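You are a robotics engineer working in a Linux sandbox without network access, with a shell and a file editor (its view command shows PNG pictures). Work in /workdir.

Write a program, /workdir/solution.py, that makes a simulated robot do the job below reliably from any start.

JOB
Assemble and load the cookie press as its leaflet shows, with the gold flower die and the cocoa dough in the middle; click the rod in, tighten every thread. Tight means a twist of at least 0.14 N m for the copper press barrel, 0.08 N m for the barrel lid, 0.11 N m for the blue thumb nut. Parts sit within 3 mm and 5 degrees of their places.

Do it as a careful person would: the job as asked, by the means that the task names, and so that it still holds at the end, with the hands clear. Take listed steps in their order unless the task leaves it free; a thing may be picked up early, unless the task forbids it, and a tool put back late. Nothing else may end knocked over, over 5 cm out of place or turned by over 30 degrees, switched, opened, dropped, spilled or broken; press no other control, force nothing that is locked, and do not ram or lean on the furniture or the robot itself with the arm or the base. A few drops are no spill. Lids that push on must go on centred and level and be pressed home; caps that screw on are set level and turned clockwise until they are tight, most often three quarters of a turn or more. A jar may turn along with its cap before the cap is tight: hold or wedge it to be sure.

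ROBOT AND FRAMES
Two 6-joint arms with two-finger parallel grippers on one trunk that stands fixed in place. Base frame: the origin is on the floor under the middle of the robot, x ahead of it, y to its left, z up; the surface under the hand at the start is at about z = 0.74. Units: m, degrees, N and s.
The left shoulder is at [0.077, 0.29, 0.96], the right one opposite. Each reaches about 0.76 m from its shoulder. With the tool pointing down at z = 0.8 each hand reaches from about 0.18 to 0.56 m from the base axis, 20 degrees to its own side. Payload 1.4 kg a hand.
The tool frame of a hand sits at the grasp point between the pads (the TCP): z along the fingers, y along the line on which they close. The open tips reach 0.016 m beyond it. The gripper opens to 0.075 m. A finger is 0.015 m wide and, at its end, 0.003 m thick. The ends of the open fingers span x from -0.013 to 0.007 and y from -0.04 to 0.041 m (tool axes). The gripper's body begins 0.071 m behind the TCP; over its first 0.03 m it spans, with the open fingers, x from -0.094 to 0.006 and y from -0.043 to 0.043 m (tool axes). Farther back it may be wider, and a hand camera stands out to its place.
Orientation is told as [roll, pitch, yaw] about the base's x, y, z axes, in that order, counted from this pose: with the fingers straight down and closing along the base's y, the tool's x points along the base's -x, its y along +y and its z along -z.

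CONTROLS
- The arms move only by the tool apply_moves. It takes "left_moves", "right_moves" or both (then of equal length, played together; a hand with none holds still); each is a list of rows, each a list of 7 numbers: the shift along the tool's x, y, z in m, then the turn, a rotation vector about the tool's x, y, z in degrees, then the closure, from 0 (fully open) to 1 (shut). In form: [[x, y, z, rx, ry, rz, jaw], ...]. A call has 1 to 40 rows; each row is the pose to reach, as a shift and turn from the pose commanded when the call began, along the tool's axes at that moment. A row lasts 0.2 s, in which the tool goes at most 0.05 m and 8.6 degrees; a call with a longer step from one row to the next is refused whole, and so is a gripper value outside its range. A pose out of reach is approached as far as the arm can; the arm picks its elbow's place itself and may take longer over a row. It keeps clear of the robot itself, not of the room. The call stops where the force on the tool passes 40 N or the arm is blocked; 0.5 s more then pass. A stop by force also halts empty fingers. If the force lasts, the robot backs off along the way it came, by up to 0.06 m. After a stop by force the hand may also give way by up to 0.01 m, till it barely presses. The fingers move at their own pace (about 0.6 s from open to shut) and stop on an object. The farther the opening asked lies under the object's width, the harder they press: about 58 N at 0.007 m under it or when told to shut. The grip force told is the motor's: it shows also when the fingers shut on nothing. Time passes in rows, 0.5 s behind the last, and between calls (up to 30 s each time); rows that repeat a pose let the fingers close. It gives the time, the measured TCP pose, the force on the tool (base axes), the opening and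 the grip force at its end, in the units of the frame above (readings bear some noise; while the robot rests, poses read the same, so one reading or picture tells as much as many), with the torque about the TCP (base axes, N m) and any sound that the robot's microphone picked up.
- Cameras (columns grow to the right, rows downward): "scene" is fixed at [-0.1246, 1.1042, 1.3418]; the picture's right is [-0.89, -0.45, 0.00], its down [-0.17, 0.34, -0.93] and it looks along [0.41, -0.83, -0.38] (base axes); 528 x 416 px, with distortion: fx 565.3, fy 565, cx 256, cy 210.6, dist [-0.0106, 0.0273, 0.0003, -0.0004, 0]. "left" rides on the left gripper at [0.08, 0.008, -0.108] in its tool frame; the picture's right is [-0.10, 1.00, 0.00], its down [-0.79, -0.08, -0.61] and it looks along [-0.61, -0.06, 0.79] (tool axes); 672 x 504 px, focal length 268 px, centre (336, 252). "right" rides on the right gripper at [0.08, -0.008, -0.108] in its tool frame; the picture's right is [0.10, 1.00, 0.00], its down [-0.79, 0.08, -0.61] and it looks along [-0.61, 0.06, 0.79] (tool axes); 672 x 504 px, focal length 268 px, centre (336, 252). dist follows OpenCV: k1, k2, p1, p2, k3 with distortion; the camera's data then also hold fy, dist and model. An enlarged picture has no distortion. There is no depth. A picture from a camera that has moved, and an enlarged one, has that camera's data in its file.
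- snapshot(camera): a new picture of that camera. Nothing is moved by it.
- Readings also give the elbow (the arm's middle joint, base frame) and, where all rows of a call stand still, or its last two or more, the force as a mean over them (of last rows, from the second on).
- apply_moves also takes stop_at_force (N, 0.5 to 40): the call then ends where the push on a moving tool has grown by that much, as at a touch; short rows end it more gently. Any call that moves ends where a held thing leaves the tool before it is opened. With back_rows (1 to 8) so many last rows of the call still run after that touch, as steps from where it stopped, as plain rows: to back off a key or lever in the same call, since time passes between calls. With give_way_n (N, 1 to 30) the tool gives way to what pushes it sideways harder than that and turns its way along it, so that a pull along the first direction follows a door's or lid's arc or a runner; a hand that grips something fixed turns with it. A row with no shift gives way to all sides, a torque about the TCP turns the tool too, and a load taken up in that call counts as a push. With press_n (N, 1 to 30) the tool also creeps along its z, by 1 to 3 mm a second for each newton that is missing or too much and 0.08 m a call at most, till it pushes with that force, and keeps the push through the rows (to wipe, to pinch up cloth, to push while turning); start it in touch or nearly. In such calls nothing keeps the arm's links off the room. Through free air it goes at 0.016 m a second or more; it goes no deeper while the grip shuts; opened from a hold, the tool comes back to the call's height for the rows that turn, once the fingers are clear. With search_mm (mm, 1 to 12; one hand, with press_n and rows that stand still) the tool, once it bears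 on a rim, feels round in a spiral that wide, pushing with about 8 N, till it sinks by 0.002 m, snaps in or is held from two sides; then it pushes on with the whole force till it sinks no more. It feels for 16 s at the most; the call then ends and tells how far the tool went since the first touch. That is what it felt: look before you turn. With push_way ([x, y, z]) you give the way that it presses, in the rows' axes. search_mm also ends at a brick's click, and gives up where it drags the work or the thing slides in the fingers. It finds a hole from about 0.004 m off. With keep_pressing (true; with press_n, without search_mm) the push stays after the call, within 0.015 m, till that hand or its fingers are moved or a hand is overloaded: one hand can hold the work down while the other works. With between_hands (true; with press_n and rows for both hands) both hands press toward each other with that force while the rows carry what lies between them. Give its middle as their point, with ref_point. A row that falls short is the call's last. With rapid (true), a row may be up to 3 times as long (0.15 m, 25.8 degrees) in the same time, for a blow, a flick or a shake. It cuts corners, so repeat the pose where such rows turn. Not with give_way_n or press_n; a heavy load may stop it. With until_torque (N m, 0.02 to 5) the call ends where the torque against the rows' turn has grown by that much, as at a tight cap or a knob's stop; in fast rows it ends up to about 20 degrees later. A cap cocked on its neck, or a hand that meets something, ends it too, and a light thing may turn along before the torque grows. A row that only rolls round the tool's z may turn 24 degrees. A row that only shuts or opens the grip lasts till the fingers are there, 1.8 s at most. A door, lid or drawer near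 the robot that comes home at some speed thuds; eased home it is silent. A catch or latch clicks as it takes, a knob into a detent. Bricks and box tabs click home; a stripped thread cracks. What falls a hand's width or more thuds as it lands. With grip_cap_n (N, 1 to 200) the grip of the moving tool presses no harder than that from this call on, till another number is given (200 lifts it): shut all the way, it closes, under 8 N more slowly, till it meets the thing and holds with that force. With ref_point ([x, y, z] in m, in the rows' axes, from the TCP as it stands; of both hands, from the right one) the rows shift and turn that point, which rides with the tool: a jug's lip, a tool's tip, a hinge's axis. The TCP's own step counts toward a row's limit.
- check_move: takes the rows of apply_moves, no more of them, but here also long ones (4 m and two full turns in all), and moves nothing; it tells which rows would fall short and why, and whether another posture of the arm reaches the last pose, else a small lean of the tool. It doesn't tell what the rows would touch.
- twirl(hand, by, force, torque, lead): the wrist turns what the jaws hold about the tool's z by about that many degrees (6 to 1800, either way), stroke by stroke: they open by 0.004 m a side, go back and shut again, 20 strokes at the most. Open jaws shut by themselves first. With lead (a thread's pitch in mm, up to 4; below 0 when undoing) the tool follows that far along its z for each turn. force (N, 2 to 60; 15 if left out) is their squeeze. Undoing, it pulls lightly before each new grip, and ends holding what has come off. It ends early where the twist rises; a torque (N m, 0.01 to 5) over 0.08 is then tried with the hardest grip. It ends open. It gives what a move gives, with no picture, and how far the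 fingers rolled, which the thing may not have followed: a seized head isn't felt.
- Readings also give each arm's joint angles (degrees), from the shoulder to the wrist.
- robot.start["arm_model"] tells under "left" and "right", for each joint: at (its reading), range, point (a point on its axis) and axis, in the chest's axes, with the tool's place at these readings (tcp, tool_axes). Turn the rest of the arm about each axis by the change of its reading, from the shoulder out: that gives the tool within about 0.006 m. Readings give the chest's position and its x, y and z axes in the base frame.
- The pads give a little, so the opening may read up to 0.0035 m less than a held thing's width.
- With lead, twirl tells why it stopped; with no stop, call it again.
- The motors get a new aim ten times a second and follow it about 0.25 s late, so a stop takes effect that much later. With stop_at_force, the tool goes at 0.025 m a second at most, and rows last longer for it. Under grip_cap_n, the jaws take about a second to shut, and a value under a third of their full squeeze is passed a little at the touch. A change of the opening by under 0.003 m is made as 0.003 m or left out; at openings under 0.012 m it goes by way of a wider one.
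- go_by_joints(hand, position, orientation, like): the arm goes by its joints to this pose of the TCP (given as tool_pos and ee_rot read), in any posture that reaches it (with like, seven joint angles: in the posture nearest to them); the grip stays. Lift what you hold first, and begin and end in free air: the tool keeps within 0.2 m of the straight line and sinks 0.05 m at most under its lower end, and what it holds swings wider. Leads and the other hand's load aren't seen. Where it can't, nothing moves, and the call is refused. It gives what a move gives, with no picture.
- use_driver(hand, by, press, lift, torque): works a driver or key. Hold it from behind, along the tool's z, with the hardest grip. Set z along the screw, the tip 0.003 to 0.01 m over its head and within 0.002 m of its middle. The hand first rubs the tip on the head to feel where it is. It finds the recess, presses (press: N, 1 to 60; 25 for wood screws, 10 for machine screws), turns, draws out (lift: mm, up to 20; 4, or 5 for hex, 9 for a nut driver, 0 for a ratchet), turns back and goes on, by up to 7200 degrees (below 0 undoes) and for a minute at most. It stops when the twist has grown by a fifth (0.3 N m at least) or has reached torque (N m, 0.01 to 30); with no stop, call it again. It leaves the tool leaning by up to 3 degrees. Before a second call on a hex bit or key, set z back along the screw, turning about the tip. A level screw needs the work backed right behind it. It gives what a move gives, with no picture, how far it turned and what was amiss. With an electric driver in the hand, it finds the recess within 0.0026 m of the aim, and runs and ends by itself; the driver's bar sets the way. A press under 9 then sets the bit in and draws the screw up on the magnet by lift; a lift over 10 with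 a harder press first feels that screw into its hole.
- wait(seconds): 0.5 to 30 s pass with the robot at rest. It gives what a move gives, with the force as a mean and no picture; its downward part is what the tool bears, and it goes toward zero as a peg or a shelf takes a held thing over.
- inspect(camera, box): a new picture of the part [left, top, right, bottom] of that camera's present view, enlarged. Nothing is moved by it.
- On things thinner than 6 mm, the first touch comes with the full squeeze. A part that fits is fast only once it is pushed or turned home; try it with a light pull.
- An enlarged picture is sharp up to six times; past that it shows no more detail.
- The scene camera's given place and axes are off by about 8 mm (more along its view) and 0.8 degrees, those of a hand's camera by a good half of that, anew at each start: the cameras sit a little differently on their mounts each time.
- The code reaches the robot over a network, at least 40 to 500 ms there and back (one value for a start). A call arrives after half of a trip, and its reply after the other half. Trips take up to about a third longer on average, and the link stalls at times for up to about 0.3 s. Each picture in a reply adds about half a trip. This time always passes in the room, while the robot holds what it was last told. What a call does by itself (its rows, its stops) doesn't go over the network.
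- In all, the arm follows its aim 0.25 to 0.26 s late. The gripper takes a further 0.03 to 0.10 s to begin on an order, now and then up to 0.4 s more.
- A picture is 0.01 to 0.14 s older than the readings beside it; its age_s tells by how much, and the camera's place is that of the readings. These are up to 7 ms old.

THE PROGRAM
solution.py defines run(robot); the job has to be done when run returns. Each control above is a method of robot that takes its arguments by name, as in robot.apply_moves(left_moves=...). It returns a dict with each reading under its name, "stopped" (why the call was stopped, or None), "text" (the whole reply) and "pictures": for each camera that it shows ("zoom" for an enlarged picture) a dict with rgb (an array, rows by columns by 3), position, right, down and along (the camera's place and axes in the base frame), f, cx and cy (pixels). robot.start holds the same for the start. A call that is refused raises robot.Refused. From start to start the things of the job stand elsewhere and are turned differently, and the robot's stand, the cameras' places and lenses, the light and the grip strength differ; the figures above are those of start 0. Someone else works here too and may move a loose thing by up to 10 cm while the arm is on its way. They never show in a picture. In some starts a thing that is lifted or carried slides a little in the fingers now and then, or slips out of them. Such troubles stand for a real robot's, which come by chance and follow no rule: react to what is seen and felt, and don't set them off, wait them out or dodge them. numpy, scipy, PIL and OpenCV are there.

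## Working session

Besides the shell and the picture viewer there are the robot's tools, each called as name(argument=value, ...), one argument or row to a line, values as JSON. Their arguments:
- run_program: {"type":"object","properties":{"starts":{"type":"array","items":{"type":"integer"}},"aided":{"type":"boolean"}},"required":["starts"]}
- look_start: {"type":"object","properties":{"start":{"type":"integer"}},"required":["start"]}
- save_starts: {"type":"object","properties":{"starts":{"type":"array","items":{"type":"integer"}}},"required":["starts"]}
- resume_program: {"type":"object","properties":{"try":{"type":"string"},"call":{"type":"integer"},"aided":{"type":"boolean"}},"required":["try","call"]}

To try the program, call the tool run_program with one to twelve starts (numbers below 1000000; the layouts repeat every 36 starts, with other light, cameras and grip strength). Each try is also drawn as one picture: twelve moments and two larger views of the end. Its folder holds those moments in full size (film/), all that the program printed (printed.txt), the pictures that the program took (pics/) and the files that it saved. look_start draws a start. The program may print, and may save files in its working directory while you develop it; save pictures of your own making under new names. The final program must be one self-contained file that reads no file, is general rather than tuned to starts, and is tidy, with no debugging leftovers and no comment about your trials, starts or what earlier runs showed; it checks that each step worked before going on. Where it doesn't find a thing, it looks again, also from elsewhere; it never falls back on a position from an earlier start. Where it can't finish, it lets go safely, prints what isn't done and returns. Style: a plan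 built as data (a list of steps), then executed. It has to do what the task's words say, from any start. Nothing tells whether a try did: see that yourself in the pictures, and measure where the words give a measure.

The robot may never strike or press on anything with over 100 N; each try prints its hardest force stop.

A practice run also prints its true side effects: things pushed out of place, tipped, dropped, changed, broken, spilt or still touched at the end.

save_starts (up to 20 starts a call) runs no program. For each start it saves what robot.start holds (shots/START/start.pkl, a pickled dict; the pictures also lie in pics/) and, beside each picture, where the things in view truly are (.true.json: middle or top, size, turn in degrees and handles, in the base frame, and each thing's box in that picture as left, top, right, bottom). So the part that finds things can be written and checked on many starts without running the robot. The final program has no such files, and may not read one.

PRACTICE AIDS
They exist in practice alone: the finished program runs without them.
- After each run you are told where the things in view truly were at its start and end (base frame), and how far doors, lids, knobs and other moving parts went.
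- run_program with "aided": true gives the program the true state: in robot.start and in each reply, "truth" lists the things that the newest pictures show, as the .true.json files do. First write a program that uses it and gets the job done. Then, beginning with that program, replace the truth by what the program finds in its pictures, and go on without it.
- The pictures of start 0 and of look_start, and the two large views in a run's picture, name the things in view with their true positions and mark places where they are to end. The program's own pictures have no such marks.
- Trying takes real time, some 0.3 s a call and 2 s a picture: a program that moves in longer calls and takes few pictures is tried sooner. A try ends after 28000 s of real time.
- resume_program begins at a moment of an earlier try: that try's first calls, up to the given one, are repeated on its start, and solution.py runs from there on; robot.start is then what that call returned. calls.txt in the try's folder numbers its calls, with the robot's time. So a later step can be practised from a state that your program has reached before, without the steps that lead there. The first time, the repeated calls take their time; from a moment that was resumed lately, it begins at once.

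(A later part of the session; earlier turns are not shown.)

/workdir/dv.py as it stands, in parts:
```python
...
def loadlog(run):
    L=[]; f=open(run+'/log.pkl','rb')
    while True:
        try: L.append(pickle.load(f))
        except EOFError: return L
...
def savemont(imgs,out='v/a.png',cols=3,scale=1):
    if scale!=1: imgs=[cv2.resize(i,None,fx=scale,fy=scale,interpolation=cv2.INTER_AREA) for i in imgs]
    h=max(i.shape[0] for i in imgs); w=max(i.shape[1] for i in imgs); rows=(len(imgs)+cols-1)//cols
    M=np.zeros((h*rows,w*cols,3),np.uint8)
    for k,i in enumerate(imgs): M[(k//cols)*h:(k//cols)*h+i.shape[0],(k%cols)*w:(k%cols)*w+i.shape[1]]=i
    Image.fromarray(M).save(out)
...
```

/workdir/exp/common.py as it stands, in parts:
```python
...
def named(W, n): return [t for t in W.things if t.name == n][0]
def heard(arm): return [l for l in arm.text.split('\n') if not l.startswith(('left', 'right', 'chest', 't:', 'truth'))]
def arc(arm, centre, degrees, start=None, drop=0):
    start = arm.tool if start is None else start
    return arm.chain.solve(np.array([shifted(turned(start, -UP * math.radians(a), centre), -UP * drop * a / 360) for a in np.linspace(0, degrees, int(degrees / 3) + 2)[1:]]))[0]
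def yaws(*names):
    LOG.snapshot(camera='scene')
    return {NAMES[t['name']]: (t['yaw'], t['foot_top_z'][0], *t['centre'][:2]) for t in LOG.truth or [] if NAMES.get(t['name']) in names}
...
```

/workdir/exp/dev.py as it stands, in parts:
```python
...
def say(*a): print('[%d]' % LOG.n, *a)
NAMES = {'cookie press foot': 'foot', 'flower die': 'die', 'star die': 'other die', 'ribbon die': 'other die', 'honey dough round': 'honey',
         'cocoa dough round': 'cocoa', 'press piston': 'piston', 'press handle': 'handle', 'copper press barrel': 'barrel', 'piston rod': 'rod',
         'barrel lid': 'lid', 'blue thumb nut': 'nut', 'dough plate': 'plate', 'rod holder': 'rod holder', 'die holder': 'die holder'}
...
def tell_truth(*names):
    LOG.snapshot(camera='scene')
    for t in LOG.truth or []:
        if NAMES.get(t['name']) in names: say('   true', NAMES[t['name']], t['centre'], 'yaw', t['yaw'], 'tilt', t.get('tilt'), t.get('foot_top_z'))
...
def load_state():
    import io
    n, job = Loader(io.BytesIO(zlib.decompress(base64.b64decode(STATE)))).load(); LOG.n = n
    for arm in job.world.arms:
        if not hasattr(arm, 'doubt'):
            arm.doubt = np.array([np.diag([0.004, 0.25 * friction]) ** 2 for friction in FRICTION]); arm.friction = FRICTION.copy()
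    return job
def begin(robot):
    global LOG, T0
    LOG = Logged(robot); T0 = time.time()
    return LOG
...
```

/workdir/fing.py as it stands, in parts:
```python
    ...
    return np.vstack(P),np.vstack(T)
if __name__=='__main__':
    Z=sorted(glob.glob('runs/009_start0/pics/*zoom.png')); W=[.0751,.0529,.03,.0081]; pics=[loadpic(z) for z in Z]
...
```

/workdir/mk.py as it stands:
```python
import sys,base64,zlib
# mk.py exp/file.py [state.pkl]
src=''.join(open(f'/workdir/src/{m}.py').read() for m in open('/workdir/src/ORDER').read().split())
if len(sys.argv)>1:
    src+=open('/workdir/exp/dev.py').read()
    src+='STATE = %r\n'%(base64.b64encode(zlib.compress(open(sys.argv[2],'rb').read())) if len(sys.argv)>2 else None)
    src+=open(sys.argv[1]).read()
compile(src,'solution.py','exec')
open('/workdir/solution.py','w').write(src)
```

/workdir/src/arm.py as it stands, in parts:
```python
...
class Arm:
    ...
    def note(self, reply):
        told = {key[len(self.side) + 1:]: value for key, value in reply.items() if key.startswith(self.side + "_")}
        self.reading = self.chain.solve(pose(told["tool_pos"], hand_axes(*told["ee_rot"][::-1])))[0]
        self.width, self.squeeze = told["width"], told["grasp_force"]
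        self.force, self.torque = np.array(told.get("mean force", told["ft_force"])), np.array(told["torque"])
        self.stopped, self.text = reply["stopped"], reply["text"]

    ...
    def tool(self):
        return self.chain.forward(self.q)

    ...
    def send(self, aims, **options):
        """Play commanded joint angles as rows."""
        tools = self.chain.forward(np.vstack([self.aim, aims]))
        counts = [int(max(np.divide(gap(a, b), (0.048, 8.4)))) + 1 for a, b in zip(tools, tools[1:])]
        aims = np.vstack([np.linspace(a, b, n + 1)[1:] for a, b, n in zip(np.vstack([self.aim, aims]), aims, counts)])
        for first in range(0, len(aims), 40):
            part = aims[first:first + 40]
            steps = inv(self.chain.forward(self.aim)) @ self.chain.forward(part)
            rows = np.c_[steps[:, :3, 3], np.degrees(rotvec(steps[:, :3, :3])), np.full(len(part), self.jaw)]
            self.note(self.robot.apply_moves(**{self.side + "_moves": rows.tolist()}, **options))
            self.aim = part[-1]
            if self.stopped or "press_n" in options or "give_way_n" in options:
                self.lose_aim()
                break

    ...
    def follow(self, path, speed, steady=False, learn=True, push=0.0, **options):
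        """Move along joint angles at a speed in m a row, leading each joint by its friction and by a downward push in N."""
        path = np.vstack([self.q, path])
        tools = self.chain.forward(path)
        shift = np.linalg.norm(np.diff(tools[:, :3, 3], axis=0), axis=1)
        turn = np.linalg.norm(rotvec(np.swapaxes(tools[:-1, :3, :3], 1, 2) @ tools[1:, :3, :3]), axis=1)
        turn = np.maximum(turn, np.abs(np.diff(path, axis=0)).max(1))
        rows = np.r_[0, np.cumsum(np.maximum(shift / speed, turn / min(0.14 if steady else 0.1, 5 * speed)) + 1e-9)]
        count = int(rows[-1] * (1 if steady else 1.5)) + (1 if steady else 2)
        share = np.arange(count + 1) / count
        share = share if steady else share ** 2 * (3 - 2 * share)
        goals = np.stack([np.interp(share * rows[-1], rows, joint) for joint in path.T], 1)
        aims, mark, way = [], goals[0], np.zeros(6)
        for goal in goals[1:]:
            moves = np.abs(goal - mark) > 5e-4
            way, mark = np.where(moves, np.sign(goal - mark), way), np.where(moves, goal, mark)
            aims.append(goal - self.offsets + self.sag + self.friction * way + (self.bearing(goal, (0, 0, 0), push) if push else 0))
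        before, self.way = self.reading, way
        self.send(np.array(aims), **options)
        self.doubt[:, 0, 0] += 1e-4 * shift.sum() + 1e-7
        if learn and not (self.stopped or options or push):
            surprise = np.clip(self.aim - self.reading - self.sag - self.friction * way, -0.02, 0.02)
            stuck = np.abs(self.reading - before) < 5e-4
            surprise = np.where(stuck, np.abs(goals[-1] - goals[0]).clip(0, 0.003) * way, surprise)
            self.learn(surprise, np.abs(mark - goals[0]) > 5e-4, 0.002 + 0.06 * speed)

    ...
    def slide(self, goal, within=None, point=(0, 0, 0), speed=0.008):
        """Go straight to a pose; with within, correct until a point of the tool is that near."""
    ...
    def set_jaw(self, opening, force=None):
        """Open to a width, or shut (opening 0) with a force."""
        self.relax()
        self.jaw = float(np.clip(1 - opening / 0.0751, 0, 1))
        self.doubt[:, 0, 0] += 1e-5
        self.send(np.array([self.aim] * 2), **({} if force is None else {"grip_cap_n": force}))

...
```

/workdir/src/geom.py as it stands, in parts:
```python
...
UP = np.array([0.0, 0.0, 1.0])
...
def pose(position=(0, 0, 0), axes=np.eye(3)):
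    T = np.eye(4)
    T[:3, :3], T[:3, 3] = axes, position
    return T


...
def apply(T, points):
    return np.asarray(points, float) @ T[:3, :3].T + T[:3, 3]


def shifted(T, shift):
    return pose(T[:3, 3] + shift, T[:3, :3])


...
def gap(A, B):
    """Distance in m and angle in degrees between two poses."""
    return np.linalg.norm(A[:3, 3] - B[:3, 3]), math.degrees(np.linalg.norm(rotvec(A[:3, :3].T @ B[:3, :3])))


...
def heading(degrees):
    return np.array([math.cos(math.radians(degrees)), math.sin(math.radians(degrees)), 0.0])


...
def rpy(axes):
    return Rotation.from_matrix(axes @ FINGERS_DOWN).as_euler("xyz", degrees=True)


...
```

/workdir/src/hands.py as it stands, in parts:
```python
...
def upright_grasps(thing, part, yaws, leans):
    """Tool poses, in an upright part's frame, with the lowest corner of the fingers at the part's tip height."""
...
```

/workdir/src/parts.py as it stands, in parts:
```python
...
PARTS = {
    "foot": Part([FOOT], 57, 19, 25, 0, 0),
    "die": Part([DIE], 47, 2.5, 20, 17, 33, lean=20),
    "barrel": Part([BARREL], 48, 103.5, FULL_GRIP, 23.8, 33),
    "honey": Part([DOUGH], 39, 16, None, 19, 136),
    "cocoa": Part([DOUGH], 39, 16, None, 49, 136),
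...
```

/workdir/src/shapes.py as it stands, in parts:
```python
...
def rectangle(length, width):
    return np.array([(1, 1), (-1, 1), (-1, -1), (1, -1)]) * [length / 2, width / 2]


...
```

View /workdir/v/a.png

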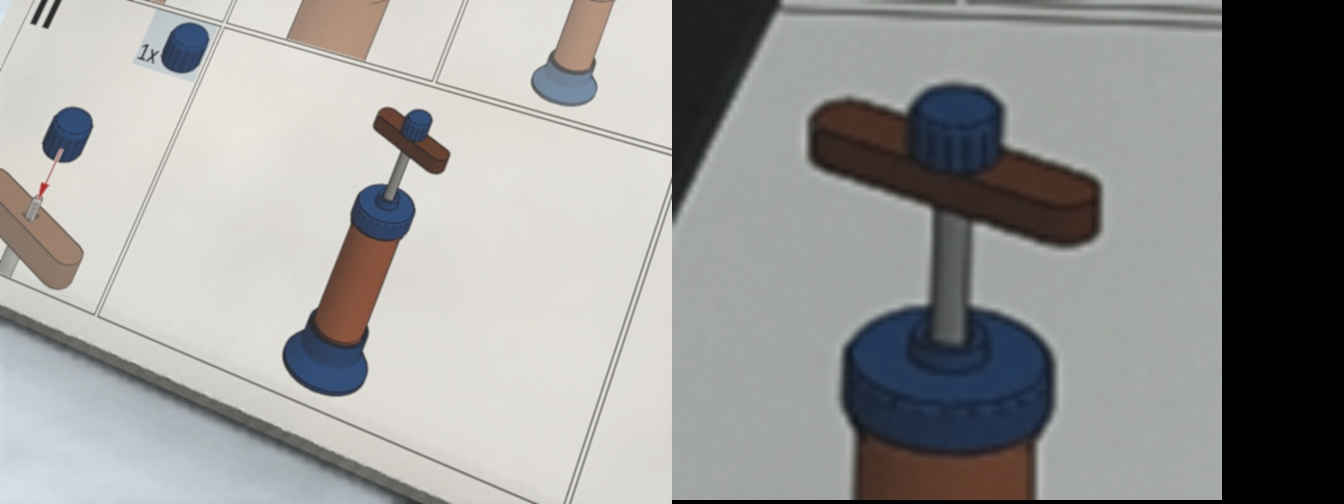

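```bash
cd /workdir
python3 - <<'E'
s=open('src/arm.py').read()
s=s.replace('''counts = [int(max(np.divide(gap(a, b), (0.048, 8.4)))) + 1''','''counts = [int(max(np.divide(gap(a, b), (0.048, 8.4))) / (3 if options.get("rapid") else 1)) + 1''')
s=s.replace("turn / min(0.14 if steady else 0.1, 5 * speed)","turn / min(0.4 if options.get(\"rapid\") else 0.14 if steady else 0.1, 5 * speed)")
open('src/arm.py','w').write(s)
E
cat exp/common.py > exp/m28.py && cat >> exp/m28.py <<'E'
def run(robot):
    robot = begin(robot); H = load_state(); W = H.world; arm = W.left; B = W.right; LOG.n = 618
    press, nut = [named(W, n) for n in ('foot', 'nut')]
    c = apply(press.T @ press.body[-1][1], [0, 0, 0]); way = c - arm.base; az = math.degrees(math.atan2(way[1], way[0]))
    G = lambda y: pose([*c[:2], nut.T[2, 3]]) @ upright_grasps(nut, PARTS['nut'], [y], (0,))[0]
    sweep = 110
    for k in range(24):
        arm.slide(G(az + 105), within=0.0015, point=(0, 0, 0.012)); arm.set_jaw(0, 20); f0 = arm.force
        start = arm.tool
        arm.follow(arc(arm, c, sweep), 0.02 if k < 3 else 0.05, steady=True, until_torque=0.2, **({} if k < 3 else {'rapid': True}))
        say(k, f0, (arm.tool[:3, 3] - start[:3, 3]) * 1000, arm.force, arm.torque, heard(arm), yaws('handle', 'nut')['nut'] if k % 3 == 2 or arm.stopped else '')
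        if arm.stopped: break
        nut.T = shifted(nut.T, -0.001 * sweep / 360 * UP)
        arm.set_jaw(0.038); arm.follow(arc(arm, c, sweep, start=G(az + 105))[::-1], 0.07, steady=True, rapid=True)
    for k in range(3):
        arm.follow(arc(arm, c, 1.5 + k), 0.005, steady=True); B.note(robot.wait(seconds=0.5))
        say('more', rpy(arm.tool[:3, :3]), arm.force, arm.torque, B.torque, heard(arm), yaws('handle', 'nut'))
    arm.send(np.array([arm.reading + arm.sag])); arm.way = np.zeros(6); arm.set_jaw(0.04); arm.slide(shifted(arm.tool, 0.025 * UP))
    B.set_jaw(0.04); B.slide(shifted(B.tool, -0.05 * heading(99))); tell_truth('handle', 'foot', 'nut', 'rod')
E
python3 mk.py exp/m28.py runs/053_start0/state_held.pkl; sed -n '616,621p' runs/053_start0/calls.txt
```

```text
616 1008.2 s apply_moves
617 1008.4 s snapshot
618 1008.6 s snapshot
619 1010.7 s apply_moves
620 1011.6 s apply_moves
621 1012.5 s apply_moves
```

resume_program(
  try="053_start0",
  call=618,
  aided=true,
)

```text
start 0: the program ran to its end; ended at 1261 s after 176 calls; force stops 0; side effects: none; picture: runs/058_start0/film.png
truly, at the start (base frame, m): cookie press foot middle [0.433, 0.132, 0.756], turned 97.0 degrees; flower die middle [0.393, 0.33, 0.763], turned -88.0 degrees; honey dough round middle [0.402, -0.089, 0.759], turned -92.0 degrees; cocoa dough round middle [0.342, -0.051, 0.759], turned -92.0 degrees; honey dough round middle [0.34, -0.122, 0.759], turned -92.0 degrees; press piston middle [0.25, 0.153, 0.753], turned 9.0 degrees; press handle middle [0.322, 0.085, 0.746], turned 58.0 degrees; copper press barrel middle [0.524, 0.199, 0.765], turned -90.0 degrees; piston rod middle [0.506, -0.034, 0.795], turned -83.0 degrees; barrel lid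 middle [0.543, 0.08, 0.751], turned -148.0 degrees; blue thumb nut middle [0.255, 0.093, 0.748], turned -69.0 degrees; dough plate middle [0.362, -0.088, 0.746], turned -92.0 degrees; star die middle [0.313, 0.327, 0.763], turned -88.0 degrees; rod holder middle [0.506, -0.034, 0.756], turned -83.0 degrees; die holder middle [0.393, 0.33, 0.75], turned -88.0 degrees; ribbon die middle [0.473, 0.334, 0.763], turned -88.0 degrees
truly, at the end (base frame, m): cookie press foot middle [0.375, 0.174, 0.756], turned -46.0 degrees; press handle middle [0.375, 0.173, 0.937], turned -83.0 degrees; copper press barrel middle [0.375, 0.174, 0.82], turned 112.0 degrees; piston rod middle [0.375, 0.173, 0.906], turned 90.0 degrees; barrel lid middle [0.375, 0.174, 0.876], turned 158.0 degrees; blue thumb nut middle [0.375, 0.173, 0.952], turned -48.0 degrees; rod holder middle [0.505, -0.035, 0.756], turned -83.0 degrees; dough plate middle [0.361, -0.088, 0.746], turned -92.0 degrees; star die middle [0.313, 0.327, 0.763], turned -88.0 degrees; die holder middle [0.393, 0.33, 0.75], turned -88.0 degrees; ribbon die middle [0.473, 0.334, 0.763], turned -88.0 degrees; cookie press leaflet middle [0.75, 0.137, 0.873], turned -85.0 degrees; sugar bee middle [0.495, 0.51, 0.764], turned 0.0 degrees
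  0.06] [] 
[665] 5 [-0.68  0.13  0.12] [-2.29 -0.88 -0.47] [-3.3  1.8 -0.2] [-0.08 -0.02  0.01] [] (30.0, 0.948, 0.376, 0.173)
[672] 6 [-1.81  0.56 -0.62] [-1.39  0.86 -0.26] [-0.6  1.   0.5] [-0.04  0.    0.05] [] 
[679] 7 [ 1.26 -0.22  0.76] [-1.15 -1.06 -0.5 ] [-1.7 -0.6  0.8] [-0.02  0.03  0.07] [] 
[687] 8 [-1.46  0.21 -0.43] [-1.52 -0.55 -0.38] [-3.2  1.2 -0.3] [-0.02 -0.03  0.04] [] (69.0, 0.947, 0.376, 0.173)
[694] 9 [-1.37  0.08 -0.43] [-0.97 -2.46 -0.58] [-4.   0.6 -0.6] [-0.06  0.    0.09] [] 
[701] 10 [-1.09  0.42 -0.13] [-1.13 -0.36 -0.3 ] [-1.1  1.2 -0.4] [-0.08  0.06  0.1 ] [] 
[709] 11 [-1.9   0.58 -0.38] [ 0.92 -1.26 -0.67] [-6.1  1.9 -0.1] [-0.01 -0.06  0.06] [] (106.0, 0.946, 0.376, 0.173)
[716] 12 [-0.51  0.12  0.2 ] [-2.33 -0.3  -0.57] [0.8 1.2 2.2] [-0.15  0.05  0.04] [] 
[725] 13 [-1.14  0.07 -0.32] [-1.47  0.09 -0.38] [-1.6 -0.3 -0.1] [-0.02  0.03  0.05] [] 
[733] 14 [-0.44  0.22 -0.17] [-1.5   0.32 -0.29] [-4.3  1.1 -0.1] [0.02 0.07 0.03] [] (141.0, 0.945, 0.375, 0.173)
[740] 15 [-1.06  0.53 -0.07] [ 0.24 -1.87 -0.69] [-4.2  1.6 -0.4] [0.04 0.01 0.05] [] 
[749] 16 [-0.71 -0.09 -0.42] [-1.34  0.27  0.33] [ 3.4 -2.3  0. ] [-0.1   0.09  0.03] [] 
[757] 17 [ 0.63 -0.14  0.36] [-2.35  1.84 -0.16] [-2.2  0.7 -0.8] [ 0.03 -0.01  0.03] [] (177.0, 0.944, 0.375, 0.173)
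[764] 18 [-1.6   0.15 -0.62] [-0.58  1.03 -0.39] [-1.6 -0.9  1.1] [0.06 0.01 0.06] [] 
[771] 19 [-0.55  0.06  0.17] [-1.45 -0.7  -0.46] [ 2.9 -0.7  2.3] [-0.12  0.01  0.18] [] 
[779] 20 [-0.8  -0.21  0.19] [ 0.54  0.12 -0.01] [ 1.5 -1.3  2.4] [-0.01  0.01 -0.07] ['stopped in row 3 (left hand): the torque grew by the amount asked; the commanded pose is now the measured one'] (-47.0, 0.943, 0.376, 0.174)
[782] more [ 1.31  0.65 52.82] [-2.   1.1  0.8] [-0.02 -0.03  0.11] [0.02 0.03 0.  ] [] {'handle': (-83.0, 0.931, 0.376, 0.174), 'nut': (-47.0, 0.943, 0.376, 0.174)}
[785] more [ 1.29  0.54 51.92] [-2.7  0.8 -0.4] [0.03 0.1  0.26] [ 0.    0.01 -0.12] [] {'handle': (-83.0, 0.931, 0.376, 0.174), 'nut': (-48.0, 0.943, 0.376, 0.174)}
[788] more [ 1.13  0.59 49.52] [-0.8 -0.1  0.1] [0.03 0.04 0.27] [-0.01  0.   -0.15] [] {'handle': (-83.0, 0.931, 0.376, 0.174), 'nut': (-48.0, 0.943, 0.376, 0.174)}
[794]    true foot [0.375, 0.174, 0.756] yaw -46.0 tilt 0 [0.74, 0.773]
[794]    true handle [0.375, 0.173, 0.937] yaw -83.0 tilt 0 [0.931, 0.944]
[794]    true rod [0.375, 0.173, 0.906] yaw 90.0 tilt 0 [0.859, 0.953]
[794]    true nut [0.375, 0.173, 0.952] yaw -48.0 tilt 0 [0.944, 0.961]
```

```bash
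cd /workdir
python3 - <<'E'
from dv import *
for run in ('053','058'):
  for n,name,kw,r in loadlog('runs/%s_start0'%run):
    if name=='snapshot':
        d={NAMES[t['name']]:t for t in r['truth'] if t['name'] in NAMES}
        print(n,[(k,d[k]['yaw'],d[k]['tilt']) for k in('rod','handle','nut') if k in d],end=' | ')
  print()
L=loadlog('runs/058_start0'); print(sum(r.get('real',0) for n,name,kw,r in L if name!='note'), L[0][3]['t'], [r['t'] for n,name,kw,r in L if name=='apply_moves'][-1])
print([t for t in L[-1][3].get('truth',[])][:1] if L[-1][1]!='note' else '')
E
```

```text
618 [('rod', 96.0, 0), ('handle', -83.0, 0), ('nut', -44.0, 0)] | 619 [('rod', 96.0, 0), ('handle', -83.0, 0), ('nut', -44.0, 0)] | 626 [('rod', 91.0, 1), ('handle', -83.0, 0), ('nut', -106.0, 1)] | 628 [('rod', 91.0, 0), ('handle', -83.0, 0), ('nut', -168.0, 1)] | 637 [('rod', 91.0, 1), ('handle', -83.0, 0), ('nut', 131.0, 1)] | 639 [('rod', 91.0, 1), ('handle', -83.0, 1), ('nut', 69.0, 1)] | 642 [('rod', 91.0, 1), ('handle', -83.0, 1), ('nut', 69.0, 1)] | 645 [('rod', 92.0, 0), ('handle', -83.0, 2), ('nut', 68.0, 1)] | 648 [('rod', 94.0, 0), ('handle', -83.0, 3), ('nut', 67.0, 0)] | 651 [('rod', 96.0, 0), ('handle', -83.0, 4), ('nut', 66.0, 0)] | 657 [('rod', 97.0, 0), ('handle', -83.0, 0), ('nut', 65.0, 0)] | 
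642 [('rod', 91.0, 0), ('handle', -83.0, 0), ('nut', -9.0, 0)] | 665 [('rod', 92.0, 1), ('handle', -83.0, 0), ('nut', 30.0, 1)] | 687 [('rod', 92.0, 1), ('handle', -83.0, 0), ('nut', 69.0, 1)] | 709 [('rod', 92.0, 1), ('handle', -83.0, 0), ('nut', 106.0, 1)] | 733 [('rod', 92.0, 1), ('handle', -83.0, 0), ('nut', 141.0, 1)] | 757 [('rod', 92.0, 1), ('handle', -83.0, 0), ('nut', 177.0, 1)] | 779 [('rod', 90.0, 0), ('handle', -83.0, 0), ('nut', -47.0, 0)] | 782 [('rod', 90.0, 0), ('handle', -83.0, 0), ('nut', -47.0, 0)] | 785 [('rod', 90.0, 0), ('handle', -83.0, 0), ('nut', -48.0, 0)] | 788 [('rod', 90.0, 1), ('handle', -83.0, 1), ('nut', -48.0, 1)] | 794 [('rod', 90.0, 0), ('handle', -83.0, 0), ('nut', -48.0, 0)] | 
695.8315250873566 1008.6 1260.2
[{'name': 'cookie press foot', 'centre': [0.375, 0.174, 0.756], 'size': [0.08, 0.08, 0.033], 'yaw': -46.0, 'tilt': 0, 'foot_top_z': [0.74, 0.773]}]
```

```bash
cd /workdir
cat > t24.py <<'E'
from dv import *
def truth(s):
    out={}
    for f in glob.glob(f'shots/{s}/pics/*.true.json'):
        for t in json.load(open(f))['things']: out[(t['name'],tuple(t['centre']))]=t
    return list(out.values())
COL={'foot':(0,60,220),'lid':(0,160,255),'nut':(0,0,120),'die':(230,190,0),'barrel':(220,100,30),'handle':(90,40,20),'piston':(120,120,120),'rod':(255,0,255),'honey':(220,180,120),'cocoa':(60,30,0)}
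if __name__=='__main__':
  imgs=[]
  for s in range(36):
    img=np.full((220,250,3),255,np.uint8); P=lambda x,y:np.int32(np.c_[(0.68-np.asarray(y))*225,(0.98-np.asarray(x))*225])
    for b in (0.3,-0.3):
        for r in (0.35,0.5,0.65): cv2.circle(img,tuple(P(0.06,b)[0].tolist()),int(r*225),(225,225,225),1)
    for t in truth(s):
        n=NAMES.get(t['name']); c=t['centre']; sz=t['size']
        if n=='barrel': sz=[0.112,0.05]
        a=math.radians(t['yaw']); R=np.array([[math.cos(a),-math.sin(a)],[math.sin(a),math.cos(a)]])
        col=COL.get(n,(0,170,0) if n else (255,0,0))
        if n in('foot','lid','nut','die','piston','honey','cocoa','plate','other die','rod'): cv2.circle(img,tuple(P(*c[:2])[0].tolist()),max(2,int(sz[0]*112)),col,-1 if n in COL else 1)
        else:
            p=rectangle(*sz[:2])@R.T+c[:2]; (cv2.fillPoly(img,[P(*p.T)],col) if n in COL else cv2.polylines(img,[P(*p.T)],True,col))
    cv2.putText(img,str(s),(2,14),0,0.5,(0,0,0)); cv2.rectangle(img,(0,0),(249,219),(0,0,0)); imgs.append(img)
  savemont(imgs,cols=6)
E
python3 t24.py
```

```text
(no output)
```

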